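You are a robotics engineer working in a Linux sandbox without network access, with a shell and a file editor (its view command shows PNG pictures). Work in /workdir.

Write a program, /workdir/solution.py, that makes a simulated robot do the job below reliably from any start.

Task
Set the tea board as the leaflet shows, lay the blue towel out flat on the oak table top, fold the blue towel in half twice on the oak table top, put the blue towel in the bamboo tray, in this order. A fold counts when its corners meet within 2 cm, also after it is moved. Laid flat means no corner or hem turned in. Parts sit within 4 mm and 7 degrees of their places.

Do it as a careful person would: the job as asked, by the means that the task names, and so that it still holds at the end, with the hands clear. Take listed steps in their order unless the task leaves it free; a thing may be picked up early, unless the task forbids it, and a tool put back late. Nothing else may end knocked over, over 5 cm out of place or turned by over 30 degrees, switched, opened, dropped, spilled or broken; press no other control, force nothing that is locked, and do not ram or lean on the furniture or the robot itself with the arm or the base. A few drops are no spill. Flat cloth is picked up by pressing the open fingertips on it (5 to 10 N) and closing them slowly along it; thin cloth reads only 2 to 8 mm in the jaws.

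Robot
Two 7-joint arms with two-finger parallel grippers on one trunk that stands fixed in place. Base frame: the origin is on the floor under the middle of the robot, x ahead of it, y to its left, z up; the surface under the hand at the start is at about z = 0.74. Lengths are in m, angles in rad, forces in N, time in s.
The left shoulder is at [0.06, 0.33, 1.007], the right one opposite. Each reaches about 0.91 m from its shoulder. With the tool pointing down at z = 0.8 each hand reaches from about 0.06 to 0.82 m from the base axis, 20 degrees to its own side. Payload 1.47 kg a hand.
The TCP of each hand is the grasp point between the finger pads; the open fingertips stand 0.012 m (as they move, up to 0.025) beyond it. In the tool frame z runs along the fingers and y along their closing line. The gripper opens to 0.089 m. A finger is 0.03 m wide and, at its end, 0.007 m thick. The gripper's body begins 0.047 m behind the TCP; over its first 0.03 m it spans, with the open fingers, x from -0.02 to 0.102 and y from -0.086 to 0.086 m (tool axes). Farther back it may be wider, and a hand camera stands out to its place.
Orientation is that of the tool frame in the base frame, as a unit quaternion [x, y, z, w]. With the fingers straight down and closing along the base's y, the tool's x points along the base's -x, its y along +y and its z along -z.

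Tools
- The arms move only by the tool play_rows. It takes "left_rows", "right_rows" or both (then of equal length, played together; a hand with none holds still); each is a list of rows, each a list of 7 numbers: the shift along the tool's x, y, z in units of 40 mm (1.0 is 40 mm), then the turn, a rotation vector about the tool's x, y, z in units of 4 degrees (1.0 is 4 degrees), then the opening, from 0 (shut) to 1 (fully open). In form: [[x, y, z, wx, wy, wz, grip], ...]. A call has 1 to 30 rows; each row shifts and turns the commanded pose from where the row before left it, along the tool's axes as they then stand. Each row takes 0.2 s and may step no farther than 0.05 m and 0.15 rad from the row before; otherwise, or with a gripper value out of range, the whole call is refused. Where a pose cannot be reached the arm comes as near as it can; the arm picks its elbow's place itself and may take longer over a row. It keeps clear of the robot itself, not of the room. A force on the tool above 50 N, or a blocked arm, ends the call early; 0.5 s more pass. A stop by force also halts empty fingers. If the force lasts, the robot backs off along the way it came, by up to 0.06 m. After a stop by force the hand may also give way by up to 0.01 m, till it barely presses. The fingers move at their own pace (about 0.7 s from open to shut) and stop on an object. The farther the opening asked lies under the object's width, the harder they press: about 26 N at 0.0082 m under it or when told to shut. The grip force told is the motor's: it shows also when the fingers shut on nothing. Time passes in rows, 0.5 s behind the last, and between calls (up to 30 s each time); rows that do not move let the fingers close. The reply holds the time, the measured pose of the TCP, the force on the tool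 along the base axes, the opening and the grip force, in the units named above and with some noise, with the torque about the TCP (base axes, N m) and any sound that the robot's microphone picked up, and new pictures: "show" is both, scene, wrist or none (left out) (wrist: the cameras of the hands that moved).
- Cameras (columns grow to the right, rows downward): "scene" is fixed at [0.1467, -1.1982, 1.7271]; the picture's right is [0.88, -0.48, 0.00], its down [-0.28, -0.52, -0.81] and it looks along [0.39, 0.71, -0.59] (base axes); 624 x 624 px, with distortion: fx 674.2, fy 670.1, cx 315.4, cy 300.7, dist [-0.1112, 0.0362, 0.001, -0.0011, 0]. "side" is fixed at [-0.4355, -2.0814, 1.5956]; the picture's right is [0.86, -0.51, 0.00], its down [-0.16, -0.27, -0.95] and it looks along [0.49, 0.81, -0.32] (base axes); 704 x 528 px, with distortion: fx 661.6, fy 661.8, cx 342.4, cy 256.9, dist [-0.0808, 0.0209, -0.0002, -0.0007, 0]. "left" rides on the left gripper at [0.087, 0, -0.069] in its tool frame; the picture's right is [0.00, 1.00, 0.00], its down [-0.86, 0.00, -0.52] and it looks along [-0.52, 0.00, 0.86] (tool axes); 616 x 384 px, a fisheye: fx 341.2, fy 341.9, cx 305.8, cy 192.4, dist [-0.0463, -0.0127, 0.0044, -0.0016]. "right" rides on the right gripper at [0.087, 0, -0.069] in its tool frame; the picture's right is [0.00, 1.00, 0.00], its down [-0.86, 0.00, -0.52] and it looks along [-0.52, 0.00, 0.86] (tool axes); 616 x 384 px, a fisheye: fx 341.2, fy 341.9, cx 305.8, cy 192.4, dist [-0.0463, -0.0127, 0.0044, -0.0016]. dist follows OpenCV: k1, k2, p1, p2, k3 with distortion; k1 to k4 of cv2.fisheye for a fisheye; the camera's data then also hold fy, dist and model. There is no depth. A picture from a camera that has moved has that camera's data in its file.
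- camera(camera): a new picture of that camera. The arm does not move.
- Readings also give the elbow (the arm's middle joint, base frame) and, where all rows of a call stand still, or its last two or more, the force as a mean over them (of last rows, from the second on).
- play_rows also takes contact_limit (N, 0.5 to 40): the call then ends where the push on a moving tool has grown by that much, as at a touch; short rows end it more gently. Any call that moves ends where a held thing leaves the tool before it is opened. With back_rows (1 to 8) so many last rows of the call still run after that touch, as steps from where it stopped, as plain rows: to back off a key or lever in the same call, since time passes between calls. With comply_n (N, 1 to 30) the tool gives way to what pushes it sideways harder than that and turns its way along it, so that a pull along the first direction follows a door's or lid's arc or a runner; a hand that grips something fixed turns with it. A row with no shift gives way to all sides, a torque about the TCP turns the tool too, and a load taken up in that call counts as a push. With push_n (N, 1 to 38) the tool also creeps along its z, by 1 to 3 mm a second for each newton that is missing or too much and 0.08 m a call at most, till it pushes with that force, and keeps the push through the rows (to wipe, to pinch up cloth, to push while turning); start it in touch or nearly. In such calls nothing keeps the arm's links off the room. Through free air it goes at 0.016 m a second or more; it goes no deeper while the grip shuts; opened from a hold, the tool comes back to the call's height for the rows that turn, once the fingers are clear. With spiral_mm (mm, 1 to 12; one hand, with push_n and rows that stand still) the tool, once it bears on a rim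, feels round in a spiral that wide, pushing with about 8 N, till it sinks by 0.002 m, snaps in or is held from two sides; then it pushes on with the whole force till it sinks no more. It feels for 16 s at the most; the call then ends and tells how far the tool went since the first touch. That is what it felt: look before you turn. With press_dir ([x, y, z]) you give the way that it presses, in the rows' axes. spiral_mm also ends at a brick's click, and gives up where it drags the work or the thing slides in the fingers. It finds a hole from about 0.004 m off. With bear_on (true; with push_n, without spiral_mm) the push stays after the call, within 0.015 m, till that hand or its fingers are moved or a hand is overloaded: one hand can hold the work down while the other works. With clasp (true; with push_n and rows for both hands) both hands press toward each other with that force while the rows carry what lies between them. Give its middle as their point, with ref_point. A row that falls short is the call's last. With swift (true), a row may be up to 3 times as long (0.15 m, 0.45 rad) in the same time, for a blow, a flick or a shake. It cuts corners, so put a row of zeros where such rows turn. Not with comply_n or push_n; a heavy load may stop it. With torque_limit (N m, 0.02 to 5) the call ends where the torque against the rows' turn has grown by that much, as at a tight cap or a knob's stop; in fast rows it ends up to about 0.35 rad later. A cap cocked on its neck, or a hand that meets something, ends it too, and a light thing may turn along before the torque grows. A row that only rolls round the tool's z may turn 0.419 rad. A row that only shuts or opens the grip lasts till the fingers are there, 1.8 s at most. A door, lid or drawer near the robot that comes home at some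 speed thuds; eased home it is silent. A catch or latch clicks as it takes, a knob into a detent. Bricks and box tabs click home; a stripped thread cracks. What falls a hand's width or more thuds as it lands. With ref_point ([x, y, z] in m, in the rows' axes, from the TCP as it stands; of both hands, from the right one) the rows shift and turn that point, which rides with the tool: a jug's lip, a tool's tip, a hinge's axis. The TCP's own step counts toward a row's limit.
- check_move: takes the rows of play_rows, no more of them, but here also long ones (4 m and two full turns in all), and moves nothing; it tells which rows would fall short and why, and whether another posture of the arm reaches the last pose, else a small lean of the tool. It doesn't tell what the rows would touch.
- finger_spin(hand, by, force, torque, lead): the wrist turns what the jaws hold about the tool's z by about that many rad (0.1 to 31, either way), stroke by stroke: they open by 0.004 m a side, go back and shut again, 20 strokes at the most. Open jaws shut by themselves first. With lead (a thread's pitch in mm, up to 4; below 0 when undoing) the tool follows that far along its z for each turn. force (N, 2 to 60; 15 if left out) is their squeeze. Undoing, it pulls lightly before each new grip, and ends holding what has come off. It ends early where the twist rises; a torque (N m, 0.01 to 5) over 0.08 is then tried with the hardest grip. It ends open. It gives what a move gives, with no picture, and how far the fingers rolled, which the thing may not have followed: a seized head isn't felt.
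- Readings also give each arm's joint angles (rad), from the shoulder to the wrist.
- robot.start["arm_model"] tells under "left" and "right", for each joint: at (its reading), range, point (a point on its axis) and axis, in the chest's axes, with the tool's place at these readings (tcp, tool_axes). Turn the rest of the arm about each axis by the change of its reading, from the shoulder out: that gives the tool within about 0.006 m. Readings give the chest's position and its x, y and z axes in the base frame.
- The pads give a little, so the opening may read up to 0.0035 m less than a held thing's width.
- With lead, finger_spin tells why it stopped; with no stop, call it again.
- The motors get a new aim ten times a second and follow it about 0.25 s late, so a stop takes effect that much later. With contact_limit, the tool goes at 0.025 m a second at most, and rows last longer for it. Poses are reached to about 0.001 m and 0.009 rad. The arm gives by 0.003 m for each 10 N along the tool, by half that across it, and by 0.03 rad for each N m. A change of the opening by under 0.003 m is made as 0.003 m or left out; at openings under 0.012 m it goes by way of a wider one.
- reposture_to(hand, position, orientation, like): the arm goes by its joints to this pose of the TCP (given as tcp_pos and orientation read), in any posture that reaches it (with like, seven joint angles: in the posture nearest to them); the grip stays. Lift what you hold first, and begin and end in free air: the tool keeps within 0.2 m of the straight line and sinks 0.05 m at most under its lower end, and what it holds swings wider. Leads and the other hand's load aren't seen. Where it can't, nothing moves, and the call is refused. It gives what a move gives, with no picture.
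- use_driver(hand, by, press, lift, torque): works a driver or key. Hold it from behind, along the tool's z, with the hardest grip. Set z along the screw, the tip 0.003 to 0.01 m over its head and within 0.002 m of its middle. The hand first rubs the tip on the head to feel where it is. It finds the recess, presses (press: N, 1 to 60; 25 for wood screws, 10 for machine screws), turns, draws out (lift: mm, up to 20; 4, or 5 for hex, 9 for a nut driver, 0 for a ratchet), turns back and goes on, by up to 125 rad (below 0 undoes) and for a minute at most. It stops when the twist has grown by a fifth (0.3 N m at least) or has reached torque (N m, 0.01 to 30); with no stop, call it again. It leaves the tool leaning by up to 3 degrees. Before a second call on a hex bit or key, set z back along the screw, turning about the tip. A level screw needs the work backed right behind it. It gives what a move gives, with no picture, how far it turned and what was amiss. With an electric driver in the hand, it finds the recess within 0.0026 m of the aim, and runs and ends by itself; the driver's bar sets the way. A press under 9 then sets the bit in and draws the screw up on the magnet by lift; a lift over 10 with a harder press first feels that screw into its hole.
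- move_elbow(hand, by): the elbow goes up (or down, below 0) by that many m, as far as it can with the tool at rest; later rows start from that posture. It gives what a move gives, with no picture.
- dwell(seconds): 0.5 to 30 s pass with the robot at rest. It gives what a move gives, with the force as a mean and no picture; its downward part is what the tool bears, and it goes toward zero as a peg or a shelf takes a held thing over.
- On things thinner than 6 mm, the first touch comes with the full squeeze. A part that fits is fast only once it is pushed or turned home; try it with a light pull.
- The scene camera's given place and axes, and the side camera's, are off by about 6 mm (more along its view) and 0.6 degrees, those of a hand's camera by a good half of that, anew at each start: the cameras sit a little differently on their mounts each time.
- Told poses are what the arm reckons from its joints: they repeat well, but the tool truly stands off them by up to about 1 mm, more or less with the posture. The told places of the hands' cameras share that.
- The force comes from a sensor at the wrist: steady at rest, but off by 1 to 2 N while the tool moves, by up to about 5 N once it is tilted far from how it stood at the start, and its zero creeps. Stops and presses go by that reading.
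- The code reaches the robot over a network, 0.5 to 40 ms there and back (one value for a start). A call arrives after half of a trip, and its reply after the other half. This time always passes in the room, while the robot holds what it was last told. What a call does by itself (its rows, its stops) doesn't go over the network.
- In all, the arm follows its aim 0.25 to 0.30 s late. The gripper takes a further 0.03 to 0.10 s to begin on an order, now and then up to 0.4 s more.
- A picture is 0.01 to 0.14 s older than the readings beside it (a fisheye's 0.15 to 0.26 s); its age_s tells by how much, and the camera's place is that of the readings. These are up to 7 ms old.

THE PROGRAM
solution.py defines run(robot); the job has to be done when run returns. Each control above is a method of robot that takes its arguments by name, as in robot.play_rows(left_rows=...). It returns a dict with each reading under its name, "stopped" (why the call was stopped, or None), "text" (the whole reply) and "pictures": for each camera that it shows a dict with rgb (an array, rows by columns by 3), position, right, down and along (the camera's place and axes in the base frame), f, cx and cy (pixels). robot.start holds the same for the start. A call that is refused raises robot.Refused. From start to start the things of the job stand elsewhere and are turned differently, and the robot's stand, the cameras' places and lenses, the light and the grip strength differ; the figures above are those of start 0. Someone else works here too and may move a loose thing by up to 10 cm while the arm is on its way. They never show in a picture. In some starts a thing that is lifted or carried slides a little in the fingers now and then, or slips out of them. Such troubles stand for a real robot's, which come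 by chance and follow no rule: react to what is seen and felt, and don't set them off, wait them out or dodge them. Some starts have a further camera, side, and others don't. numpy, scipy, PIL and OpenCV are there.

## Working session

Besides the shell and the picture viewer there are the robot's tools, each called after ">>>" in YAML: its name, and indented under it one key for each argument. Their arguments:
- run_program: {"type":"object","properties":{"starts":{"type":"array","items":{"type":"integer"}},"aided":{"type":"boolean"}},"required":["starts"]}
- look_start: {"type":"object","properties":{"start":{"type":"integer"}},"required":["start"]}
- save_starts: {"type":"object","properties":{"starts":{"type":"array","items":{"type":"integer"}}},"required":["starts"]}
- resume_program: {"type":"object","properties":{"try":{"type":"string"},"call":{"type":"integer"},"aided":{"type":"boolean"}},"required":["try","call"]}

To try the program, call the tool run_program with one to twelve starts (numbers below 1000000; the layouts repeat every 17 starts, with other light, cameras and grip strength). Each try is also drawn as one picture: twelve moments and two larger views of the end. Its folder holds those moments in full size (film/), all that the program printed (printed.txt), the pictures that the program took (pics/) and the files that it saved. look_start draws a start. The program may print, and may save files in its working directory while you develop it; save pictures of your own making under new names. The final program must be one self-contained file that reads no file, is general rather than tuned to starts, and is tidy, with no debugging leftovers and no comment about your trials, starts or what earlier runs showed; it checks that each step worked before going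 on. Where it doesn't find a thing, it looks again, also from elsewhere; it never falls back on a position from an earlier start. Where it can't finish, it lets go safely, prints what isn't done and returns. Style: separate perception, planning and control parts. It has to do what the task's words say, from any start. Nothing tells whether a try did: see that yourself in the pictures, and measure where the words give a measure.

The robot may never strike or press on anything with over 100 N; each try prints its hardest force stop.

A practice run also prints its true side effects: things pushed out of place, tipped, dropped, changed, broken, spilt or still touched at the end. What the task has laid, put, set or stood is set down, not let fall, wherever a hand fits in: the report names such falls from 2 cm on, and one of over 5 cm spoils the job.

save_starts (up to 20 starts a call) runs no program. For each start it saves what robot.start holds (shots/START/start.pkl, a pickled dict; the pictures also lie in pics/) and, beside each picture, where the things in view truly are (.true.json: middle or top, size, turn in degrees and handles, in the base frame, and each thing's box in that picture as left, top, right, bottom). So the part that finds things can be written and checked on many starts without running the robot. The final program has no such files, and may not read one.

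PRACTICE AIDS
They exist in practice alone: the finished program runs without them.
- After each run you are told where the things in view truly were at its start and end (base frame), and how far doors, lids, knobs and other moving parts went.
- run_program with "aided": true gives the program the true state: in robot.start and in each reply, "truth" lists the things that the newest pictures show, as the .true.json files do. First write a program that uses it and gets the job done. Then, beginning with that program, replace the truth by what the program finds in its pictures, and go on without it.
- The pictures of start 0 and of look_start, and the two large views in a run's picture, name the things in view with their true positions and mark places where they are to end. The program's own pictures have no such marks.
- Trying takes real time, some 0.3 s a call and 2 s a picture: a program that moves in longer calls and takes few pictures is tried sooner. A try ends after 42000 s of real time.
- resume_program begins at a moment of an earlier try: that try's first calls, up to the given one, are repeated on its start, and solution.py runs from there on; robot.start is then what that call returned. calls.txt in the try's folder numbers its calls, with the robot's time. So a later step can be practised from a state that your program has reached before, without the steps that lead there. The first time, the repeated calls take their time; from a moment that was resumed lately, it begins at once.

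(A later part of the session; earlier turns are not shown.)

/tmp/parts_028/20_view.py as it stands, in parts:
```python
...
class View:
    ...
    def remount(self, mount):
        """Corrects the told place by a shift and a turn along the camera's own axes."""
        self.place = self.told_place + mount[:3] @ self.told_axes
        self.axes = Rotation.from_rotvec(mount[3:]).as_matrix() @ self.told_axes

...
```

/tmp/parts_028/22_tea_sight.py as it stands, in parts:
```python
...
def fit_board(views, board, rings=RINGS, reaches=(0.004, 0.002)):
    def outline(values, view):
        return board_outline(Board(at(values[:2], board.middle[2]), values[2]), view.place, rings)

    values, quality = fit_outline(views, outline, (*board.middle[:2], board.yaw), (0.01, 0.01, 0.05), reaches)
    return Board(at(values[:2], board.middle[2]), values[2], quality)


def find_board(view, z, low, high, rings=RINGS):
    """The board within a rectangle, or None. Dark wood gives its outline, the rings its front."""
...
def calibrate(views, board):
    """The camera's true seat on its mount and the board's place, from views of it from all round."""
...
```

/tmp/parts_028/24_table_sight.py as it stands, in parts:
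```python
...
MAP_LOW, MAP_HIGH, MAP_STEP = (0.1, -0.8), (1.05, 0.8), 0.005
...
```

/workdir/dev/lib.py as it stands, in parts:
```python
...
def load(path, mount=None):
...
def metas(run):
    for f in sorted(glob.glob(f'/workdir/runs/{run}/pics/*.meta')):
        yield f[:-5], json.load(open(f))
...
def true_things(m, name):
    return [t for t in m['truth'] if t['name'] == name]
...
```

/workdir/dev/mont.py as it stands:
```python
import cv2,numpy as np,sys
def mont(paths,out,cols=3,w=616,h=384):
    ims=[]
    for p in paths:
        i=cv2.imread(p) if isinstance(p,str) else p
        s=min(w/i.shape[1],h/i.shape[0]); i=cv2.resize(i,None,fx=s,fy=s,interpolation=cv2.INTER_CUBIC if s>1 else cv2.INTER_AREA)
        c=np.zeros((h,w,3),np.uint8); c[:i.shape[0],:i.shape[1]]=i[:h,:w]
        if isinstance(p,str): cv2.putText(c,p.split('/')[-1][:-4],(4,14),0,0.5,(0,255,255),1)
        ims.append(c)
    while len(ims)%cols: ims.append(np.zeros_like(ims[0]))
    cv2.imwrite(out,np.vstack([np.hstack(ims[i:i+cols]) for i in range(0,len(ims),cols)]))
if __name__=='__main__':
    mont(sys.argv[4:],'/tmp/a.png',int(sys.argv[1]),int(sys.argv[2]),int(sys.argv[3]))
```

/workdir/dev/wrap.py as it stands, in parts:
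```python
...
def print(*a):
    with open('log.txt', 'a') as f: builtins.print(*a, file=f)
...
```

```bash
cd /workdir; cat dev/wrap.py dev/exp20.py dev/exp21.py dev/lib.py dev/mock.py
```

```text
import os, time, json, pickle, glob as _glob, traceback, builtins
T0 = time.time()
START = int(os.getcwd().split('start')[-1].split('_')[0]) if 'start' in os.getcwd() else -1
np.set_printoptions(suppress=True, precision=4, linewidth=200)
def print(*a):
    with open('log.txt', 'a') as f: builtins.print(*a, file=f)
class Spy:
    def __init__(s, robot):
        s.r = robot; s.start = robot.start; s.Refused = robot.Refused; s.n = 0; s.last = robot.start; s.truth = robot.start.get('truth'); s.station = None; s.cloth = False
    def __getattr__(s, name):
        def call(**kw):
            s.n += 1
            r = getattr(s.r, name)(**kw)
            if r.get('truth'): s.truth = r['truth']
            who = [f.name for f in traceback.extract_stack()[:-1] if f.name not in ('call', 'play', 'move', 'go', '<module>', 'run', '<listcomp>')][-3:]
            if name == 'camera' and kw['camera'] in ('scene', 'side'):
                pass
            elif name == 'camera':
                f = sorted(_glob.glob('pics/*.png'))[-1]
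                h = kw['camera']
                json.dump({'opening': s.last.get(h + '_opening'), 'tcp': s.last.get(h + '_tcp_pos'), 'quat': s.last.get(h + '_orientation'), 'truth': r.get('truth'), 'who': who, 'call': s.n,
                           'mount': list(s.station.mounts[h]) if s.station and h in s.station.mounts else None, 'z': s.station.z if s.station else 0.74}, open(f[:-4] + '.meta', 'w'))
                with open('trace.txt', 'a') as o: o.write('%d camera %s %s\n' % (s.n, f, '/'.join(who)))
            elif 'time' in r:
                s.last = r
                line = '%d t=%.1f real=%.0f %s %s' % (s.n, r['time'], time.time() - T0, '/'.join(who), (r['stopped'] or '')[:110])
                for h in ('left', 'right'):
                    if h + '_rows' in kw or kw.get('hand') == h:
                        line += ' | %s %s F%s op%.4f M%s ff%.0f q %s' % (h[0], r[h + '_tcp_pos'], r[h + '_force'], r[h + '_opening'], r[h + '_moment'], r[h + '_finger_force'], ' '.join('%.1f' % q for q in r[h + '_joint angles']))
                extra = [l for l in r['text'].split('\n') if not l.startswith(('left_', 'right_', 'chest', 'time', 'left joints', 'right joints', 'stopped'))]
                if extra and name != 'move_elbow': line += ' !! ' + ' '.join(extra)[:200]
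                t = s.towel()
                if t and s.cloth: line += '\n        towel %s open %.2f top %.3f' % (t['own_corners'], t['lies_open'], t['top_z'])
                with open('trace.txt', 'a') as o: o.write(line + '\n')
            return r
        return call
    def towel(s):
        for t in s.truth or []:
            if 'towel' in t['name']: return t
def tea_errors(truth):
    get = lambda n: [t for t in truth if t['name'] == n]
    if not get('tea board'): return 'no board'
    b = get('tea board')[0]; B = Board(at(b['centre'][:2], 0.74), math.radians(b['yaw'])); out = []
    for n in ('clay teapot', 'tea infuser', 'teapot lid'):
        for t in get(n): out.append('%s %.1f z%.3f t%s' % (n[-3:], 1000 * norm(np.array(t['centre'][:2]) - B.point(POT_SEAT)[:2]), t['foot_top_z'][0], t['tilt']) + (' yaw%d' % np.degrees(wrap(math.radians(t['yaw'] - b['yaw']))) if 'clay' in n else ''))
    for t in get('tea cup'): out.append('cup %.1f z%.3f t%s' % (1000 * min(norm(np.array(t['centre'][:2]) - B.point(s)[:2]) for s in CUP_SEATS), t['foot_top_z'][0], t['tilt']))
    return ' | '.join(out)
def save_state(towel, spy):
    st, tea = towel.station, towel.tea
    os.makedirs('state', exist_ok=True)
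    pickle.dump({'mounts': st.mounts, 'top': st.table.top, 'seen': st.table.seen, 'oak': st.table.oak, 'other': st.table.other, 'spine': towel.spine, 'yaw': dict(st.arms.yaw), 'grip': dict(st.arms.grip), 'board': (tea.board.middle, tea.board.yaw),
                 'placed': [(t.kind.name, t.foot, t.spout) for t in tea.placed], 'tray': towel.tray and (towel.tray.middle, towel.tray.yaw), 'place': towel.place,
                 'last': {k: v for k, v in spy.last.items() if k not in ('pictures', 'truth')}}, open('state/%d.pkl' % spy.n, 'wb'))
def load_state(path, spy):
    d = pickle.load(open(path, 'rb')); spy.start = spy.last = {**d['last'], **{k: v for k, v in spy.start.items() if k != 'stopped'}}
    st = Station(spy); spy.station = st; tea = TeaSet(st)
    st.mounts = d['mounts']; st.table.top, st.table.seen = d['top'], d['seen']; st.arms.yaw, st.arms.grip = d['yaw'], d['grip']
    tea.board = Board(*d['board']); tea.placed = [Thing({k.name: k for k in (POT, INFUSER, LID, CUP)}[n], f, 1.0, s) for n, f, s in d['placed']]
    towel = Towel(st, tea); towel.tray = d['tray'] and Tray(*d['tray']); towel.place = d['place']
    st.table.oak, st.table.other = d.get('oak', d['top'] * 1.0), d.get('other', (d['seen'] & ~d['top']) * 1.0); towel.spine = d.get('spine', 0.0)
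    return st, tea, towel
def towel_text(spy):
    t = spy.towel()
    if not t: return 'no truth'
    C = np.array(t['own_corners']); d = lambda i, j: 1000 * norm(C[i] - C[j])
    return 'open %.2f top %.3f  d01 %.0f d12 %.0f d23 %.0f d30 %.0f d02 %.0f d13 %.0f %s' % (t['lies_open'], t['top_z'], d(0, 1), d(1, 2), d(2, 3), d(3, 0), d(0, 2), d(1, 3), C.round(3).tolist())
def snap(st, hand, tag):
    st.view(hand); print('   SNAP', tag, sorted(_glob.glob('pics/*.png'))[-1], st.arms.opening(hand), towel_text(st.robot))
def watch(towel, spy):
    look, take, H = towel.look, towel.take, towel.hands
    def looked(*a):
        look(*a); c = towel.cloth; save_state(towel, spy); F = c.frame
        print('LOOK call %d t %.0f real %.0f area %.2f whole %d open %d flat %d %s |' % (spy.n, spy.last['time'], time.time() - T0, c.area / SIDE ** 2, c.whole, c.is_open(), c.is_flat(),
              'sides %s gaps %s rag %.0f' % (np.round(F.sides * 1000).astype(int), np.round(F.gaps * 1000).astype(int), F.ragged * 1000) if F else ''), towel_text(spy))
    def taken(grasp):
        text = {h: (k.point.round(3).tolist(), round(math.degrees(k.way)), round(float(grasp.yaws[h]), 2)) for h, k in grasp.holds.items()}
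        ok = take(grasp)
        print('  TAKE', ok, 'turn %.2f merit %.3f' % (grasp.turn, grasp.merit), text)
        return ok
    def logged(obj, name, text):
        f = getattr(obj, name)
        def g(*a, **kw):
            r = f(*a, **kw); print('   ', name, r, text(*a)); return r
        setattr(obj, name, g)
    towel.look, towel.take = looked, taken
    ops = lambda *a: '%s call %d' % ({h: towel.arms.opening(h) for h in H.hands}, spy.n)
    logged(H, 'smooth', lambda g: '%s %s' % ({h: (k.point.round(3).tolist(), round(math.degrees(k.way))) for h, k in g.holds.items()}, towel_text(spy)))
    logged(H, 'hang', lambda lay, *a: 'lay %s way %d merit %.3f %s' % (lay.middle.round(3), math.degrees(lay.way), lay.merit, towel_text(spy)))
    logged(H, 'lay_down', lambda *a: towel_text(spy))
    logged(H, 'draw', lambda *a: towel_text(spy))
    for name in ('pinch', 'shift_grip', 'scoop'): logged(H, name, ops)
    logged(towel, 'still_there', lambda *a: '')
def worst(spy, pairs=False):
    t = spy.towel()
    if not t: return -1
    C = np.array(t['own_corners']); D = 1000 * np.linalg.norm(C[:, None] - C, axis=-1)
    return round(min(max(D[0, 1], D[2, 3]), max(D[1, 2], D[0, 3])) if pairs else D.max(), 1)
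def close_up(towel, point, tag, distance=0.14, tilt=-0.35, out=None):
    """dev: the right (or left) camera looks at a point from the side that out names"""
    st = towel.station; best = None
    for hand in SHOULDER:
        for turn in (0, 0.4, -0.4, 0.8, -0.8):
            for k in (-1, 0, 1):
                yaw = wrap(out + math.pi + turn) + 2 * math.pi * k
                pose = looking_at(at(point, towel.z + 0.005), distance, yaw, tilt)
                if allowed_yaw(hand, pose.p, yaw) == yaw and 0.3 < arm_stretch(hand, pose) < 0.62 and hand_room(pose, MAX_OPENING, towel.around.clutter) > 0.008:
                    cost = abs(turn) + 0.3 * (hand == 'left') + 0.02 * abs(yaw - st.arms.pose(hand).yaw)
                    if best is None or cost < best[0]: best = (cost, hand, pose)
    if best is None: return print('   no close-up', tag)
    _, hand, pose = best
    st.travel({hand: pose, OTHER[hand]: st.home(OTHER[hand], 0.22)}, {hand: MAX_OPENING}, rest=2, ceiling=0.15); snap(st, hand, tag)
BUDGET = 5400
def run(robot):
    spy = Spy(robot); st = Station(spy); spy.station = st
    tea = TeaSet(st); mock = 'mock' in os.getcwd()
    try:
        if mock: MOCK_TEA(tea)
        else: tea.run()
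        print('RESULT', tea_errors(spy.truth), 'real', time.time() - T0)
        spy.cloth = True
        towel = Towel(st, tea); watch(towel, spy); H = towel.hands
        k = START // 17; S = {'n': 0}
        INSETS[:] = [[(0.022, 1.0), (0.036, 0.7), (0.052, 0.4)], [(0.042, 1.0), (0.032, 0.7), (0.022, 0.4)]][k % 2]
        SECOND[0] = [0.075, 0.062][k // 2 % 2]
        print('VARIANT', INSETS[0][0], SECOND[0])
        look, lay_anew = towel.look, towel.lay_anew
        def limited(*a):
            if time.time() - T0 > BUDGET + 900 * (towel.stage in ('1', '2', '3')): raise Unfinished('time')
            return look(*a)
        towel.look = limited
        def anew(*a):
            S['n'] += 1; print('LAY', S['n'], 'v'); towel.stage = 's' if towel.cloth.area > 0.55 * SIDE ** 2 else ''
            r = lay_anew(*a); towel.stage = ''
            return r
        towel.lay_anew = anew
        def seen(tag):
            print('    ' + tag, towel_text(spy))
            if towel.stage and tag != 'flat': [snap(st, h, 's' + tag) for h in H.hands]
        H.seen = seen
        def after(name, tag):
            f = getattr(H, name)
            def g(*a, **kw):
                r = f(*a, **kw)
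                if towel.stage in ('1', '2'): [snap(st, h, towel.stage + tag) for h in H.hands]
                return r
            setattr(H, name, g)
        towel.stage = ''
        after('pinch', 'pinched'); after('shift_grip', 'shifted'); after('lay_down', 'laid')
        def step(name, stage, tag, size):
            f = getattr(towel, name)
            def g():
                if stage == '1': print('SPREAD call', spy.n, towel_text(spy))
                towel.stage = stage; ok = f(); towel.stage = ''
                print(tag, ok, worst(spy, stage == '1'), 'call', spy.n, 'misfit %.1f' % (1000 * towel.cloth.misfit(size, SIDE / 2)), towel_text(spy))
                return ok
            setattr(towel, name, g)
        step('fold_once', '1', 'FOLD1', SIDE); step('fold_again', '2', 'FOLD2', SIDE / 2); step('stow', '3', 'STOWED', SIDE / 2)
        while True:
            towel.run(); print('DONE real', time.time() - T0)
            if mock or time.time() - T0 > BUDGET - 1500: break
            towel.loosen()
    except Exception as e:
        print(traceback.format_exc() if not isinstance(e, Unfinished) else ''); print('FAILED', repr(e))
    print('real', time.time() - T0)
BUDGET = 2500
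def run(robot):
    spy = Spy(robot); st = Station(spy); spy.station = st
    tea = TeaSet(st); mock = 'mock' in os.getcwd()
    try:
        if mock: MOCK_TEA(tea)
        else: tea.run()
        print('RESULT', tea_errors(spy.truth), 'real', time.time() - T0)
        spy.cloth = True
        towel = Towel(st, tea); watch(towel, spy); H = towel.hands
        k = START // 17
        towel.leeway = lambda least: least * 1.6
        look = towel.look
        def limited(*a):
            if time.time() - T0 > BUDGET and not S['folded']: raise Unfinished('time')
            return look(*a)
        S = {'folded': False}
        towel.look = limited
        towel.look()
        towel.spread(); S['folded'] = True
        print('SPREAD call', spy.n, towel_text(spy))
        ok = towel.fold_once()
        print('FOLD1', ok, worst(spy, True), 'call', spy.n, towel_text(spy))
        frame = towel.cloth.frame; edge = (frame.facing(towel.spine) + 3) % 4
        a, b = frame.between(edge, 0.5); along = unit(b - a); mid = towel.cloth.halfway(a, b)
        def corners(): return np.array(spy.towel()['own_corners'])
        def ends():
            s = corners()[:, :2] @ along
            return np.sort(s)
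        lo0, hi0 = a @ along, b @ along; base = ends()
        combos = [(7, .044), (14, .044), (25, .044), (14, .058), (25, .058), (25, .034)]
        for site in range(5):
            now = ends(); lo, hi = lo0 + (now - base)[:2].max(), hi0 + (now - base)[2:].min()
            on = lambda s: mid + (s - mid @ along) * along
            push, opening = combos[(k + 2 * site + (k // 6) * site) % 6]
            if site == 0: hold = Hold(mid, angle_of(along), opening)
            elif site == 1: hold = Hold(on(lo + 5 * SIDE / 20), angle_of(along), opening)
            elif site == 2: hold = Hold(on(hi - 5 * SIDE / 20), angle_of(along), opening)
            else:
                push = (7, 14, 25)[(k + site) % 3]; opening = (.036, .05)[k // 3 % 2]
                hold = edge_hold(on(lo), angle_of(along), opening) if site == 3 else edge_hold(on(hi), angle_of(-along), opening)
            grasp = plan_stroke(hold, towel.around, H.yaws())
            if not grasp or not H.approach(grasp): print('SITE', site, 'no grasp'); continue
            before = corners(); order = np.argsort(before[:, :2] @ along)
            ClothHands.pinch(H, grasp, push); h = H.hands[0]
            d = 1000 * (corners() - before)[order]
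            print('SITE', site, 'push', push, 'opening', opening, 'reads %.1f' % (1000 * st.arms.opening(h)), 'Fz %.1f' % st.arms.force(h)[2], 'moved', np.round(d[:, :2] @ along).astype(int), 'ids', order, 'z', np.round(before[order, 2] * 1000 - 740).astype(int), 'top', spy.towel()['top_z'])
            snap(st, h, 'site%d' % site)
            if site >= 3:
                st.arms.go(h, st.arms.pose(h).shifted(0.06 * UP), speed=0.1)
                print('   lifted z', np.round(corners()[order, 2] * 1000 - 740).astype(int), st.arms.opening(h)); snap(st, h, 'lifted%d' % site)
                st.arms.go(h, st.arms.pose(h).shifted(-0.054 * UP), speed=0.1)
            st.arms.jaws({h: 0.025}, rows=2, shifts={h: 0.004 * UP}); H.lift_off()
    except Exception as e:
        print(traceback.format_exc() if not isinstance(e, Unfinished) else ''); print('FAILED', repr(e))
    print('real', time.time() - T0)
import glob, json, pickle, sys
for f in sorted(glob.glob('/workdir/parts/*.py')): exec(compile(open(f).read(), f, 'exec'))
def pic_of(path):
    d = json.load(open(path + '.json')); d['rgb'] = cv2.imread(path + '.png')[..., ::-1].copy(); return d
def truth_of(s):
    out = {}
    for f in glob.glob(f'/workdir/shots/{s}/pics/*.true.json'):
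        for t in json.load(open(f))['things']:
            l = out.setdefault(t['name'], [])
            if not any(o.get('centre') == t.get('centre') for o in l): l.append(t)
    return out
sys.path.insert(0, '/workdir/dev')
from mont import mont
NAMES = {'clay teapot': POT, 'tea infuser': INFUSER, 'teapot lid': LID, 'tea cup': CUP}
def load(path, mount=None):
    if path.endswith('.png'): path = path[:-4]
    m = json.load(open(path + '.meta'))
    pic = pic_of(path)
    if m.get('tcp'): pose = Pose.from_axes(m['tcp'], Rotation.from_quat(m['quat']).as_matrix(), 0)
    else:
        R = Rotation.from_matrix(np.array([pic[k] for k in ('right', 'down', 'along')]).T @ CAMERA_AXES).as_matrix()
        pose = Pose.from_axes(np.array(pic['position']) - R @ CAMERA_IN_TOOL, R, 0)
    v = View(pic, pose, m['opening'], np.array(m['mount'] if mount is None else mount)); v.meta = m; v.path = path
    return v
def metas(run):
    for f in sorted(glob.glob(f'/workdir/runs/{run}/pics/*.meta')):
        yield f[:-5], json.load(open(f))
def crop(v, point, radius, marks=(), size=300, text=''):
    px = v.project(point); r = radius / norm(v.place - point) * 345; k = size / 2 / r
    x0, y0 = px[0] - r, px[1] - r
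    im = cv2.warpAffine(v.rgb[..., ::-1].astype(np.uint8), np.array([[k, 0, -x0 * k], [0, k, -y0 * k]]), (size, size), flags=cv2.INTER_CUBIC)
    for pts, c in marks:
        for p in v.project(np.atleast_2d(pts)): cv2.circle(im, (int((p[0] - x0) * k + .5), int((p[1] - y0) * k + .5)), 1, c, -1)
    cv2.putText(im, text, (3, 13), 0, 0.42, (0, 255, 255), 1)
    return im
def true_things(m, name):
    return [t for t in m['truth'] if t['name'] == name]
def true_foot(t): return np.array(t['centre'][:2] + [t['foot_top_z'][0]])
def world_of(run, call):
    d = pickle.load(open(f'/workdir/runs/{run}/state/{call}.pkl', 'rb'))
    tm = TableMap(); tm.top, tm.seen, tm.oak, tm.other = d['top'], d['seen'], d['oak'], d['other']
    board = Board(*d['board']); K = {k.name: k for k in (POT, INFUSER, LID, CUP)}
    things = [Thing(K[n], f, 1.0, s) for n, f, s in d['placed']]; tray = Tray(*d['tray'])
    clutter = np.vstack([body_points(t) for t in things] + [board_points(board), tm.backdrop(.74)])
    f = [f for f, m in metas(run) if m['call'] == call][0]
    return Surroundings(tm, board, tray, clutter, .74, []), tray, board, Cloth(load(f), .74, d['place']), d
"""Kinematic stand-in for the robot with a drawn table; catches Python errors. usage: mock.py START [state]"""
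import sys, os, pickle, json, shutil, numpy as np, cv2
from scipy.spatial.transform import Rotation
S = int(sys.argv[1]); d = f'/tmp/mock_start{S}'; shutil.rmtree(d, ignore_errors=True); os.makedirs(d + '/pics'); os.chdir(d)
G = {}; exec(compile(open('/workdir/solution.py').read(), 'solution.py', 'exec'), G)
sys.path.insert(0, '/workdir/dev')
import glob
truth = []
for f in glob.glob(f'/workdir/shots/{S}/pics/*.true.json'):
    for t in json.load(open(f))['things']:
        if not any(o['name'] == t['name'] and o.get('centre') == t.get('centre') for o in truth): truth.append(t)
tw = [t for t in truth if t['name'] == 'blue towel'][0]; cx, cy, _ = [t for t in truth if t['name'] == 'oak table top'][0]['top']
SHAPES = [[(0, .18), (-.1, -.05), (0, -.18), (.03, 0)], [(0, .18), (-.1, -.05), (0, -.18), (.1, -.05)], [(-.146, .146), (-.146, -.146), (.146, -.146), (.146, .146)]]
LAYS = []
_lay = G['ClothHands'].lay_down
def lay_down(self, lay, speed): LAYS.append(lay); return _lay(self, lay, speed)
G['ClothHands'].lay_down = lay_down
class R:
    class Refused(Exception): pass
    def __init__(s):
        s.start = pickle.load(open(f'/workdir/shots/{S}/start.pkl', 'rb')); s.start['truth'] = truth; s.r = dict(s.start); s.n = 0; s.stage = -1; s.shut = False; s.next()
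        s.r['stopped'] = None; s.r['text'] = ''
    def next(s):
        s.stage += 1; m = np.array([cx - .15, cy + .09])
        sq = np.array(SHAPES[2])
        if os.environ.get("STAGE") and s.stage == 0: s.stage = int(os.environ["STAGE"])
        if s.stage == 0: s.poly = m + np.array([(0, .12), (-.08, 0.04), (-.06, -.03), (0, -.08), (.06, -.03), (.08, .04)]); C = [m, m, m, s.poly[0]]
        elif s.stage == 1: s.poly = m + np.array([(0.0, .18), (-.1, -.08), (0, -.18), (.1, -.08)]) @ np.array([[.8, -.6], [.6, .8]]); C = [m, s.poly[2], m, s.poly[0]]
        elif s.stage == 2: s.poly = m + sq * [0.7, 1]; C = [s.poly[0], s.poly[1], m, m]
        elif s.stage == 3: s.poly = (LAYS[-1].middle + G['turned'](sq, LAYS[-1].way)) if LAYS else m + sq; C = s.poly
        elif s.stage in (4, 5): s.poly = LAYS[-1].middle + G['turned'](sq * [.5, 1], LAYS[-1].way) if s.stage == 4 else s.poly; C = s.poly[[0, 1, 1, 0]]
        elif s.stage == 6: s.poly = LAYS[-1].middle + G['turned'](sq * .5 + [.05, 0], LAYS[-1].way); C = s.poly[[0] * 4]
        else: s.poly = np.array([cx - .185, cy + .35]) + sq * .5; C = s.poly[[0] * 4]
        tw['own_corners'] = [[*p, 0.741] for p in np.array(C).tolist()]; tw['lies_open'] = 1.0 if s.stage == 3 else 0.5
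    def play_rows(s, left_rows=None, right_rows=None, **k):
        s.r = dict(s.r)
        assert not (left_rows and right_rows) or len(left_rows) == len(right_rows)
        was = s.shut
        for h, rows in (('left', left_rows), ('right', right_rows)):
            if not rows: continue
            assert 1 <= len(rows) <= 30
            p = np.array(s.r[h + '_tcp_pos']); M = Rotation.from_quat(s.r[h + '_orientation'])
            for r in rows:
                assert np.linalg.norm(r[:3]) * .04 <= .0501 and np.radians(np.linalg.norm(r[3:6]) * 4) <= .1501 and 0 <= r[6] <= 1, r
                p = p + M.apply(np.array(r[:3]) * .04); M = M * Rotation.from_rotvec(np.radians(np.array(r[3:6]) * 4))
                assert p[2] > 0.75, p
            s.r[h + '_tcp_pos'] = np.round(p, 4).tolist(); s.r[h + '_orientation'] = M.as_quat().tolist(); s.r[h + '_opening'] = max(0.002, rows[-1][6] * .089); s.r[h + '_elbow'] = (G['SHOULDER'][h] + [0, 0, .3]).tolist()
            s.shut = rows[-1][6] == 0 and (s.shut or ('push_n' in k and rows[0][6] > 0) or (s.stage >= 5 and rows[0][6] > 0.3))
            st = G['arm_stretch'](h, G['Pose'].from_axes(p, M.as_matrix(), 0))
            if st > 0.64: print('STRETCH', h, p, st)
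        if was and not s.shut: s.next()
        s.r['time'] += 0.5 + 0.2 * len(left_rows or right_rows)
        return s.r
    def reposture_to(s, hand, position, orientation, like=None):
        s.r = dict(s.r); s.r[hand + '_tcp_pos'] = position; s.r[hand + '_orientation'] = orientation; return s.r
    def move_elbow(s, **k): return s.r
    def dwell(s, **k): return s.r
    def check_move(s, **k): return {'text': 'every row is in reach'}
    def camera(s, camera):
        pic = dict(s.start['pictures'][camera]); pic['rgb'] = np.full((384, 616, 3), (180, 140, 90), np.uint8)
        v = G['View'](pic, G['Pose'].from_axes(s.r[camera + '_tcp_pos'], Rotation.from_quat(s.r[camera + '_orientation']).as_matrix(), 0), 0.089, np.zeros(6))
        pts = np.vstack([np.linspace(a, b, 20) for a, b in zip(s.poly, np.roll(s.poly, -1, 0))])
        cv2.fillPoly(pic['rgb'], [np.round(v.project(G['at'](pts, .742))).astype(np.int32)], (50, 75, 130))
        s.n += 1; cv2.imwrite('pics/%03d_%s.png' % (s.n, camera), pic['rgb'][..., ::-1])
        return {'pictures': {camera: pic}, 'truth': truth}
def mock_tea(tea):
    b = [t for t in truth if t['name'] == 'tea board'][0]
    tea.board = B = G['Board'](G['at'](b['centre'][:2], 0.74), np.radians(b['yaw']))
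    tea.placed = [G['Thing'](G['POT'], B.point(G['POT_SEAT']), 1, B.yaw + np.pi / 2)] + [G['Thing'](G['CUP'], B.point(c)) for c in G['CUP_SEATS']]
    M = G['MAP_GRID']; tea.station.table.top = (abs(M[..., 0] - cx) < .32) & (abs(M[..., 1] - cy) < .505)
    T = tea.station.table; T.add = lambda *a: None; T.top &= ~((M[..., 0] > cx + .12) & (M[..., 1] < cy)); T.seen[:] = True; T.oak, T.other = T.top * 1.0, ~T.top * 1.0
G['MOCK_TEA'] = mock_tea
G['find_tray'] = lambda *a: G['Tray'](np.array([cx - .185, cy + .35]), 0.0, 1.0)
G['fit_tray'] = lambda *a: G['Tray'](np.array([cx - .185, cy + .35]), 0.0, 1.0)
G['run'](R()); print(''.join(l[:170].split('open 0.')[0].split('open 1.')[0].rstrip() + '\n' for l in open('log.txt') if len(sys.argv) < 3 or l.startswith(('Trace', '  File', 'FOLD', 'STOW')) or 'Error' in l or (' hang' in l and 'lay' in l)))
```

```bash
cd /workdir; for d in runs/031_*; do echo $d; grep -E "^SITE [012]|SNAP site[012]" $d/log.txt | cut -c1-130; done
```

```text
runs/031_start1020
SITE 0 push 7 opening 0.044 reads 2.6 Fz 8.4 moved [  7   7  -4 -13] ids [0 1 3 2] z [7 8 8 8] top 0.769
   SNAP site0 pics/224_right.png 0.0026 open 0.46 top 0.769  d01 21 d12 259 d23 5 d30 284 d02 281 d13 263 [[0.467, -0.203, 0.747],
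SITE 1 push 7 opening 0.044 reads 3.5 Fz 6.5 moved [ 17  18 -15 -14] ids [0 1 2 3] z [7 8 8 7] top 0.766
   SNAP site1 pics/232_right.png 0.0035 open 0.44 top 0.766  d01 22 d12 240 d23 3 d30 264 d02 261 d13 242 [[0.47, -0.191, 0.75], [
SITE 2 push 7 opening 0.044 reads 1.9 Fz 7.1 moved [ 0  0 -6  0] ids [0 1 2 3] z [6 7 8 7] top 0.764
   SNAP site2 pics/239_right.png 0.0019 open 0.46 top 0.764  d01 20 d12 250 d23 11 d30 277 d02 270 d13 257 [[0.465, -0.201, 0.746]
runs/031_start1038
SITE 0 push 14 opening 0.044 reads 7.2 Fz 14.1 moved [ 15  12 -16 -14] ids [2 1 3 0] z [3 1 8 1] top 0.777
   SNAP site0 pics/232_left.png 0.0072 open 0.44 top 0.777  d01 265 d12 7 d23 263 d30 10 d02 266 d13 261 [[0.424, 0.163, 0.741], [
SITE 1 push 14 opening 0.044 reads 7.6 Fz 12.8 moved [10 14 -2 -2] ids [2 1 3 0] z [4 1 9 1] top 0.768
   SNAP site1 pics/240_right.png 0.0076 open 0.44 top 0.768  d01 269 d12 7 d23 271 d30 10 d02 275 d13 265 [[0.424, 0.174, 0.741], 
SITE 2 push 14 opening 0.044 reads 9.6 Fz 13.2 moved [  1   0 -21 -22] ids [2 1 3 0] z [2 1 9 1] top 0.769
   SNAP site2 pics/247_left.png 0.0096 open 0.43 top 0.769  d01 255 d12 7 d23 257 d30 10 d02 258 d13 253 [[0.425, 0.152, 0.741], [
runs/031_start1056
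SITE 0 push 25 opening 0.044 reads 4.3 Fz 24.3 moved [ 12  12 -20 -20] ids [2 1 0 3] z [2 1 6 7] top 0.765
   SNAP site0 pics/238_left.png 0.0043 open 0.45 top 0.765  d01 260 d12 5 d23 265 d30 3 d02 265 d13 260 [[0.313, 0.137, 0.746], [0
SITE 1 push 25 opening 0.044 reads 5.7 Fz 24.3 moved [12 12 -1 -2] ids [2 1 0 3] z [2 2 6 7] top 0.762
   SNAP site1 pics/245_right.png 0.0057 open 0.44 top 0.762  d01 264 d12 5 d23 268 d30 4 d02 269 d13 263 [[0.312, 0.147, 0.746], [
SITE 2 push 25 opening 0.044 reads 2.7 Fz 23.6 moved [  3   2 -16 -16] ids [2 1 3 0] z [3 2 7 6] top 0.767
   SNAP site2 pics/253_left.png 0.0027 open 0.42 top 0.767  d01 256 d12 4 d23 259 d30 2 d02 260 d13 255 [[0.321, 0.131, 0.745], [0
runs/031_start1074
SITE 0 push 14 opening 0.058 reads 5.5 Fz 15.2 moved [ 25  23 -29 -27] ids [2 1 3 0] z [1 1 1 1] top 0.784
   SNAP site0 pics/223_left.png 0.0055 open 0.42 top 0.784  d01 243 d12 5 d23 243 d30 4 d02 247 d13 239 [[0.376, 0.327, 0.741], [0
SITE 1 push 14 opening 0.058 reads 10.3 Fz 13.8 moved [23 21 -1  0] ids [2 1 3 0] z [1 1 1 1] top 0.776
   SNAP site1 pics/230_left.png 0.0103 open 0.41 top 0.776  d01 243 d12 5 d23 242 d30 4 d02 246 d13 239 [[0.376, 0.341, 0.741], [0
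SITE 2 push 14 opening 0.058 reads 10.3 Fz 14.3 moved [  0   1 -13  -9] ids [2 1 3 0] z [1 1 1 1] top 0.769
   SNAP site2 pics/238_left.png 0.0103 open 0.39 top 0.769  d01 241 d12 6 d23 239 d30 8 d02 246 d13 234 [[0.392, 0.332, 0.741], [0
runs/031_start1094
SITE 0 push 25 opening 0.058 reads 75.5 Fz 24.2 moved [ 32  37 -30 -30] ids [0 1 3 2] z [7 8 5 6] top 0.774
   SNAP site0 pics/225_left.png 0.0755 open 0.40 top 0.774  d01 14 d12 219 d23 2 d30 232 d02 233 d13 218 [[0.35, -0.059, 0.748], [
runs/031_start1112
SITE 0 push 25 opening 0.034 reads 4.0 Fz 24.1 moved [ 10   9 -18 -18] ids [2 1 3 0] z [15 11  2  1] top 0.768
   SNAP site0 pics/220_left.png 0.004 open 0.45 top 0.768  d01 256 d12 14 d23 259 d30 4 d02 262 d13 253 [[0.374, 0.222, 0.741], [0
SITE 1 push 25 opening 0.034 reads 2.9 Fz 26.6 moved [ 4  5 -6 -5] ids [2 1 3 0] z [15 11  2  1] top 0.768
   SNAP site1 pics/228_left.png 0.0029 open 0.44 top 0.768  d01 262 d12 13 d23 267 d30 4 d02 270 d13 260 [[0.372, 0.228, 0.741], [
SITE 2 push 25 opening 0.034 reads 2.3 Fz 24.8 moved [  4   3 -13 -13] ids [2 1 3 0] z [16 11  2  1] top 0.765
   SNAP site2 pics/236_left.png 0.0023 open 0.41 top 0.765  d01 253 d12 14 d23 258 d30 5 d02 261 d13 250 [[0.395, 0.218, 0.741], [
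runs/031_start1130
SITE 0 push 7 opening 0.044 reads 1.9 Fz 9.1 moved [  8  16 -11  -4] ids [3 0 1 2] z [14 20  7  8] top 0.76
   SNAP site0 pics/252_right.png 0.0019 open 0.46 top 0.760  d01 261 d12 10 d23 282 d30 17 d02 271 d13 272 [[0.357, -0.177, 0.754]
SITE 1 push 14 opening 0.044 reads 7.6 Fz 13.9 moved [17 15 -9 -9] ids [3 0 1 2] z [13 13  5  7] top 0.785
   SNAP site1 pics/260_right.png 0.0076 open 0.44 top 0.785  d01 248 d12 10 d23 268 d30 14 d02 258 d13 257 [[0.361, -0.168, 0.755]
SITE 2 push 25 opening 0.044 reads 2.7 Fz 23.1 moved [ 6  7 -8 -6] ids [3 0 1 2] z [13 13  5  6] top 0.775
   SNAP site2 pics/267_right.png 0.0027 open 0.43 top 0.775  d01 243 d12 11 d23 263 d30 15 d02 254 d13 252 [[0.356, -0.17, 0.755],
runs/031_start1148
SITE 0 push 14 opening 0.044 reads 8.4 Fz 14.2 moved [ 15  14 -15 -14] ids [2 1 3 0] z [13 13  3  3] top 0.777
   SNAP site0 pics/222_left.png 0.0084 open 0.44 top 0.777  d01 265 d12 9 d23 263 d30 6 d02 269 d13 259 [[0.372, 0.248, 0.744], [0
SITE 1 push 25 opening 0.044 reads 8.0 Fz 25.4 moved [  9   9 -12 -11] ids [2 1 3 0] z [13 13  4  4] top 0.779
   SNAP site1 pics/230_left.png 0.008 open 0.44 top 0.779  d01 267 d12 8 d23 263 d30 7 d02 270 d13 260 [[0.371, 0.249, 0.743], [0.
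SITE 2 push 14 opening 0.058 reads 11.2 Fz 13.9 moved [  6   6 -18 -16] ids [2 1 3 0] z [11 12  4  3] top 0.763
   SNAP site2 pics/237_left.png 0.0112 open 0.43 top 0.763  d01 259 d12 8 d23 255 d30 8 d02 263 d13 250 [[0.381, 0.235, 0.741], [0
runs/031_start1168
runs/031_start1186
SITE 0 push 14 opening 0.058 reads 7.6 Fz 13.7 moved [ 31  31 -19 -19] ids [2 1 3 0] z [ 1  1 12  1] top 0.778
   SNAP site0 pics/222_right.png 0.0076 open 0.41 top 0.778  d01 246 d12 4 d23 241 d30 14 d02 247 d13 240 [[0.46, 0.129, 0.741], [
runs/031_start1205
runs/031_start1223
SITE 0 push 25 opening 0.034 reads 7.2 Fz 24.9 moved [ 12  12 -17 -17] ids [2 1 0 3] z [1 3 1 3] top 0.768
   SNAP site0 pics/232_left.png 0.0072 open 0.46 top 0.768  d01 258 d12 7 d23 266 d30 5 d02 263 d13 261 [[0.414, 0.145, 0.741], [0
SITE 1 push 7 opening 0.044 reads 2.0 Fz 8.1 moved [ 4  0 -3 -5] ids [2 1 0 3] z [1 2 1 3] top 0.764
   SNAP site1 pics/240_right.png 0.002 open 0.46 top 0.764  d01 274 d12 4 d23 275 d30 3 d02 275 d13 274 [[0.412, 0.153, 0.741], [0
SITE 2 push 14 opening 0.044 reads 4.4 Fz 13.5 moved [  2   2 -15 -14] ids [2 1 0 3] z [2 1 1 4] top 0.769
   SNAP site2 pics/247_left.png 0.0044 open 0.44 top 0.769  d01 262 d12 3 d23 265 d30 5 d02 264 d13 263 [[0.419, 0.138, 0.741], [0
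```

```bash
cd /workdir; python3 - <<'E'
import sys,glob,re,cv2,numpy as np
ims=[]
for d in sorted(glob.glob('runs/031_*')):
    L=open(d+'/log.txt').read().split('\n')
    for i,l in enumerate(L):
        if l.startswith('SITE 0 push') or (l.startswith('SITE 1 push 14')):
            f=L[i+1].split()[2]
            im=cv2.imread(d+'/'+f)[100:384,130:490].copy()
            cv2.putText(im,d[-4:]+' '+' '.join(l.split()[1:8]).replace('opening','').replace('push',''),(3,14),0,.5,(0,255,255),1)
            ims.append(im)
while len(ims)%4: ims.append(ims[0]*0)
cv2.imwrite('/tmp/a.png',np.vstack([np.hstack(ims[i:i+4]) for i in range(0,len(ims),4)]))
E
```

```text
(no output)
```

View /tmp/a.png

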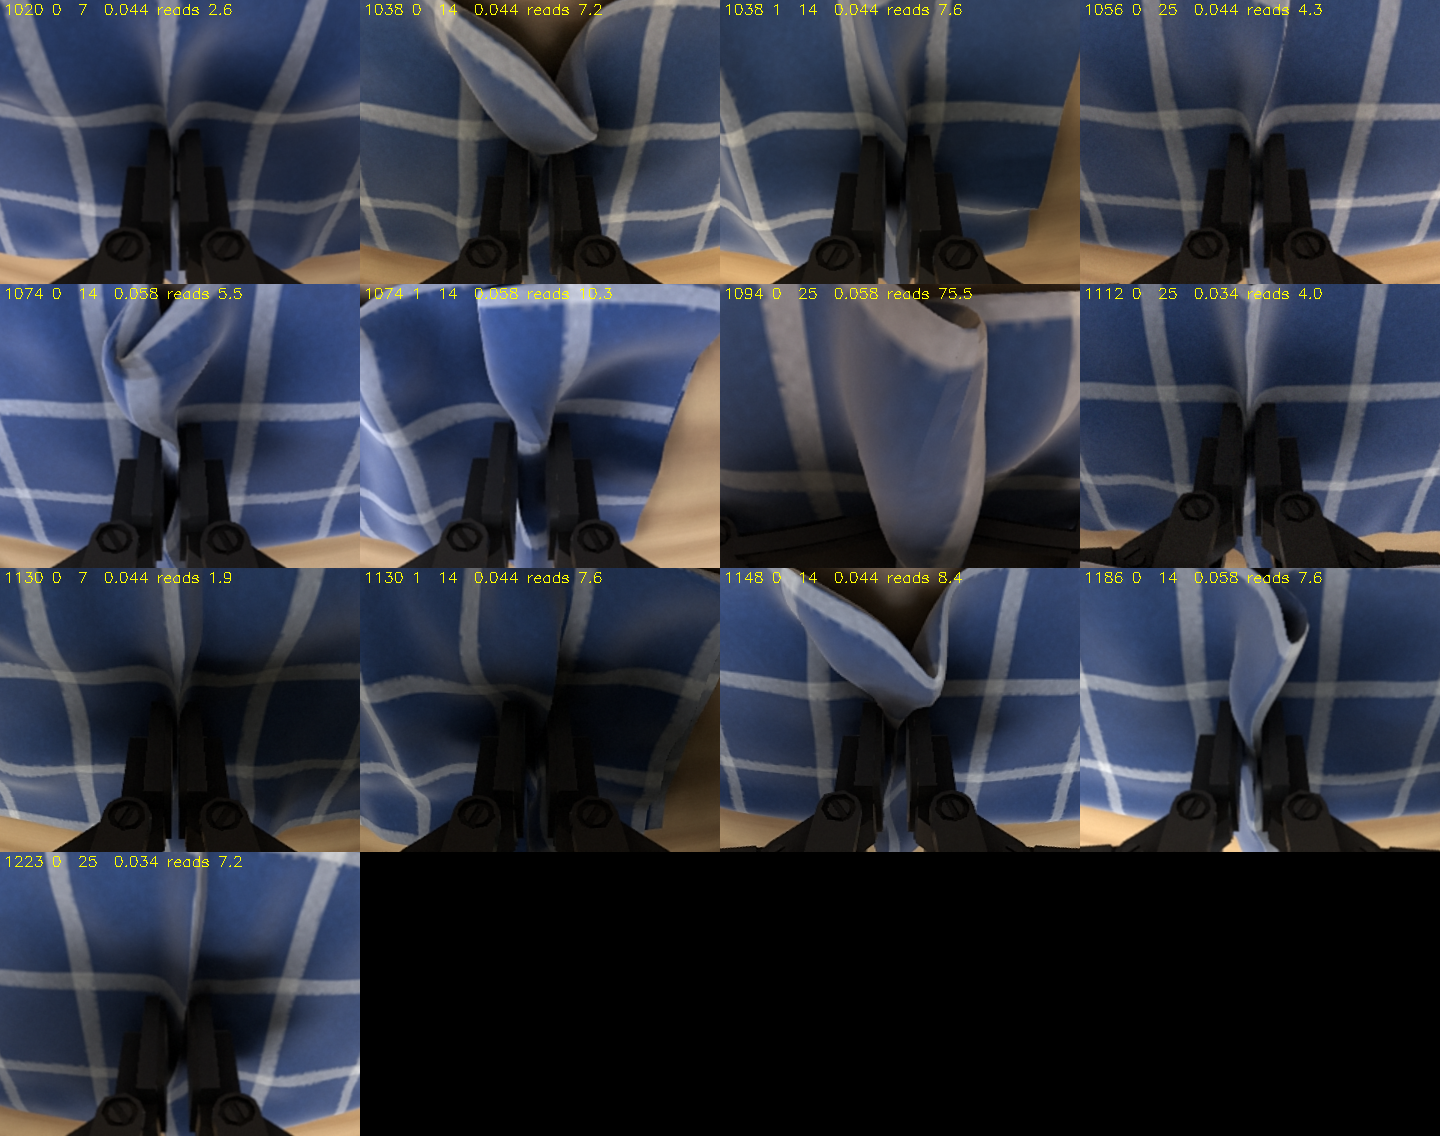

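```bash
cd /workdir; tail -4 runs/031_start1186/trace.txt | cut -c1-260; tail -12 runs/031_start1186/log.txt | cut -c1-200; grep -B3 -A3 "op0.0755" runs/031_start1094/trace.txt | head -12 | cut -c1-260; for d in runs/031_*; do grep -E "^SITE [34] push 25" $d/log.txt | cut -c1-130; done
python3 - <<'E'
import json,glob
f=sorted(glob.glob('/workdir/runs/030_start833/pics/*.meta'))[-1]
for t in json.load(open(f))['truth']: print(t)
E
```

```text
191 t=351.9 real=2252 _run_code/pinch/touch_down  | r [0.5208, -0.0556, 0.7891] F[-0.3, -0.1, 0.4] op0.0585 M[0.03, -0.05, 0.0] ff0 q -0.0 0.6 0.6 1.9 -0.4 0.8 0.8
        towel [[0.46, 0.135, 0.741], [0.456, -0.129, 0.741], [0.452, -0.131, 0.741], [0.456, 0.129, 0.753]] open 0.45 top 0.771
192 t=353.4 real=2260 _run_code/pinch/touch_down  | r [0.5209, -0.0544, 0.7654] F[0.0, -0.3, 0.7] op0.0585 M[0.05, -0.01, 0.0] ff0 q 0.0 0.6 0.6 2.0 -0.5 0.7 0.9
        towel [[0.46, 0.135, 0.741], [0.456, -0.129, 0.741], [0.452, -0.131, 0.741], [0.456, 0.129, 0.753]] open 0.45 top 0.771
                   ~~~~~~~~~~~~~~~~~~~~^^^^^^^^^^^^^^^^^^^
  File "solution.py", line 2250, in call
    r = getattr(s.r, name)(**kw)
    return self._answer()
           ~~~~~~~~~~~~^^
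Refused: the controller broke the call off; the robot may have moved

FAILED Refused('the controller broke the call off; the robot may have moved')
real 2828.884858608246
        towel [[0.357, -0.091, 0.747], [0.355, -0.082, 0.748], [0.358, 0.204, 0.746], [0.356, 0.203, 0.745]] open 0.52 top 0.751
188 t=315.6 real=1712 _run_code/pinch/touch_down  | l [0.4267, 0.0611, 0.7654] F[-0.2, -0.1, 0.3] op0.0585 M[0.02, -0.02, 0.0] ff0 q 0.3 0.3 0.3 2.3 -0.2 0.5 0.8
        towel [[0.357, -0.091, 0.747], [0.355, -0.082, 0.748], [0.358, 0.204, 0.746], [0.356, 0.203, 0.745]] open 0.52 top 0.751
189 t=339.9 real=2061 _run_code/pinch/jaws  | l [0.4307, 0.0585, 0.7279] F[-3.0, 2.8, 24.2] op0.0755 M[0.07, -0.03, 0.05] ff7 q 0.3 0.4 0.3 2.3 -0.3 0.4 0.9
        towel [[0.35, -0.059, 0.748], [0.351, -0.045, 0.749], [0.362, 0.174, 0.745], [0.36, 0.173, 0.744]] open 0.40 top 0.774
190 camera pics/225_left.png _run_code/snap/view
191 t=341.4 real=2089 _run_module_as_main/_run_code/jaws  | l [0.431, 0.0581, 0.7283] F[0.9, 0.4, 16.5] op0.0747 M[0.14, 0.07, -0.02] ff7 q 0.3 0.4 0.3 2.3 -0.3 0.4 0.9
SITE 4 push 25 opening 0.036 reads 6.4 Fz 25.0 moved [5 4 6 5] ids [2 1 3 0] z [2 1 9 1] top 0.758
SITE 3 push 25 opening 0.036 reads 10.0 Fz 23.6 moved [-12 -11   0   0] ids [2 1 3 0] z [3 2 7 5] top 0.763
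SITE 3 push 25 opening 0.05 reads 10.0 Fz 24.0 moved [-11  -9  -1   0] ids [2 1 3 0] z [16 11  2  1] top 0.766
SITE 4 push 25 opening 0.036 reads 9.7 Fz 24.7 moved [ 7  6 10 -3] ids [2 1 3 0] z [5 6 3 2] top 0.766
SITE 3 push 25 opening 0.05 reads 10.8 Fz 25.5 moved [-11 -12  -1  -2] ids [2 1 0 3] z [2 1 1 5] top 0.766
{'name': 'tea board', 'centre': [0.66, -0.407, 0.748], 'size': [0.26, 0.156, 0.017], 'yaw': -89.0, 'tilt': 0, 'foot_top_z': [0.74, 0.757]}
{'name': 'clay teapot', 'centre': [0.658, -0.339, 0.784], 'size': [0.086, 0.142, 0.064], 'yaw': -91.0, 'tilt': 0, 'foot_top_z': [0.752, 0.816]}
{'name': 'tea infuser', 'centre': [0.659, -0.339, 0.799], 'size': [0.059, 0.059, 0.038], 'yaw': -97.0, 'tilt': 0, 'foot_top_z': [0.78, 0.818]}
{'name': 'teapot lid', 'centre': [0.659, -0.339, 0.827], 'size': [0.058, 0.058, 0.032], 'yaw': -92.0, 'tilt': 0, 'foot_top_z': [0.811, 0.843]}
{'name': 'tea cup', 'centre': [0.626, -0.43, 0.772], 'size': [0.048, 0.048, 0.041], 'yaw': 101.0, 'tilt': 0, 'foot_top_z': [0.752, 0.793]}
{'name': 'tea cup', 'centre': [0.625, -0.496, 0.772], 'size': [0.048, 0.048, 0.041], 'yaw': 4.0, 'tilt': 0, 'foot_top_z': [0.752, 0.793]}
{'name': 'tea cup', 'centre': [0.697, -0.429, 0.772], 'size': [0.048, 0.048, 0.041], 'yaw': 135.0, 'tilt': 0, 'foot_top_z': [0.752, 0.793]}
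{'name': 'tea cup', 'centre': [0.699, -0.495, 0.772], 'size': [0.048, 0.048, 0.041], 'yaw': -61.0, 'tilt': 0, 'foot_top_z': [0.752, 0.793]}
{'name': 'blue towel', 'centre': [0.576, -0.03, 0.742], 'corners': [[0.433, 0.117, 0.741], [0.435, -0.171, 0.741], [0.698, -0.177, 0.744], [0.698, 0.118, 0.741]], 'top_z': 0.76, 'own_corners': [[0.699, -0.17, 0.76], [0.435, -0.171, 0.741], [0.433, 0.117, 0.741], [0.701, 0.113, 0.757]], 'lies_open': 0.91}
{'name': 'oak table top', 'top': [0.665, -0.09, 0.74], 'size': [1.01, 0.64], 'yaw': -90.0}
{'name': 'cloth tray', 'top': [0.48, 0.263, 0.745], 'size': [0.195, 0.195], 'yaw': -90.0}
{'name': 'bamboo tray', 'centre': [0.48, 0.263, 0.751], 'size': [0.205, 0.205, 0.022], 'yaw': -90.0, 'tilt': 0, 'foot_top_z': [0.74, 0.762]}
{'name': 'tea set leaflet', 'centre': [0.87, -0.343, 0.873], 'size': [0.42, 0.193, 0.265], 'yaw': -87.0, 'tilt': 0, 'foot_top_z': [0.74, 1.005]}
```

```bash
cd /workdir; cat > /tmp/c.py <<'E'
exec(open('/workdir/dev/lib.py').read())
M=list(metas('031_start1168'))
for f,m in M: print(f[-16:], m['who'], m['call'])
V=[load(f,np.zeros(6)) for f,m in M]
t=true_things(M[2][1],'tea board')[0]; print(t)
for r in range(3):
    far=V[6*r:6*r+2]; near=V[6*r+2:6*r+6]
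    for v in far+near: v.remount(np.zeros(6))
    found=[find_board(v,.74,MAP_LOW,MAP_HIGH) for v in far]; print(found)
    b=max(filter(None,found),key=lambda b:b.quality)
    mount,board=calibrate(near+far,b); print(mount,board,[round(fit_board([v],board).quality,2) for v in near+far])
E
python3 /tmp/c.py
```

```text
8/pics/005_right ['lookout', 'look_from', 'view'] 4
8/pics/007_right ['lookout', 'look_from', 'view'] 6
8/pics/010_right ['calibrate', 'look_from', 'view'] 8
8/pics/012_right ['calibrate', 'look_from', 'view'] 10
8/pics/015_right ['calibrate', 'look_from', 'view'] 12
8/pics/017_right ['calibrate', 'look_from', 'view'] 14
8/pics/021_right ['lookout', 'look_from', 'view'] 17
8/pics/023_right ['lookout', 'look_from', 'view'] 19
8/pics/026_right ['calibrate', 'look_from', 'view'] 21
8/pics/028_right ['calibrate', 'look_from', 'view'] 23
8/pics/031_right ['calibrate', 'look_from', 'view'] 25
8/pics/033_right ['calibrate', 'look_from', 'view'] 27
8/pics/037_right ['lookout', 'look_from', 'view'] 30
8/pics/043_right ['lookout', 'look_from', 'view'] 35
8/pics/046_right ['calibrate', 'look_from', 'view'] 37
8/pics/048_right ['calibrate', 'look_from', 'view'] 39
8/pics/051_right ['calibrate', 'look_from', 'view'] 41
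8/pics/053_right ['calibrate', 'look_from', 'view'] 43
{'name': 'tea board', 'centre': [0.546, -0.232, 0.748], 'size': [0.26, 0.156, 0.017], 'yaw': -85.0, 'tilt': 0, 'foot_top_z': [0.74, 0.757]}
[Board(middle=array([ 0.55082914, -0.24930714,  0.74      ]), yaw=np.float64(4.7906067523859), quality=0.8963963963963963), Board(middle=array([ 0.54934614, -0.2404078 ,  0.74      ]), yaw=np.float64(4.79146268581103), quality=0.9429429429429429)]
[-0.00250736 -0.00187242  0.00641277  0.00613146 -0.01517469  0.00321951] Board(middle=array([ 0.54980131, -0.23703856,  0.74      ]), yaw=np.float64(4.789586845422867), quality=0.47535545023696685) [0.86, 0.16, 0.13, 0.21, 0.95, 0.99]
[Board(middle=array([ 0.55089285, -0.24935649,  0.74      ]), yaw=np.float64(4.791862371387219), quality=0.8847926267281107), Board(middle=array([ 0.54891747, -0.24029541,  0.74      ]), yaw=np.float64(4.790245827286745), quality=0.9519519519519519)]
[-0.00168425 -0.00079882  0.00604015  0.00609745 -0.01646524  0.00251977] Board(middle=array([ 0.55097922, -0.23577766,  0.74      ]), yaw=np.float64(4.79032889798367), quality=0.4973995271867612) [0.85, 0.19, 0.11, 0.22, 0.94, 1.0]
[Board(middle=array([ 0.5507683 , -0.25030401,  0.74      ]), yaw=np.float64(4.790718571861248), quality=0.8616071428571429), Board(middle=array([ 0.54970415, -0.24031784,  0.74      ]), yaw=np.float64(4.78948901336063), quality=0.9434523809523809)]
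[-0.00174791  0.00014844  0.00637362  0.00404937 -0.01568764  0.00485525] Board(middle=array([ 0.55113955, -0.23615621,  0.74      ]), yaw=np.float64(4.792982753589352), quality=0.5153519130845536) [0.88, 0.19, 0.12, 0.23, 0.94, 1.0]
```

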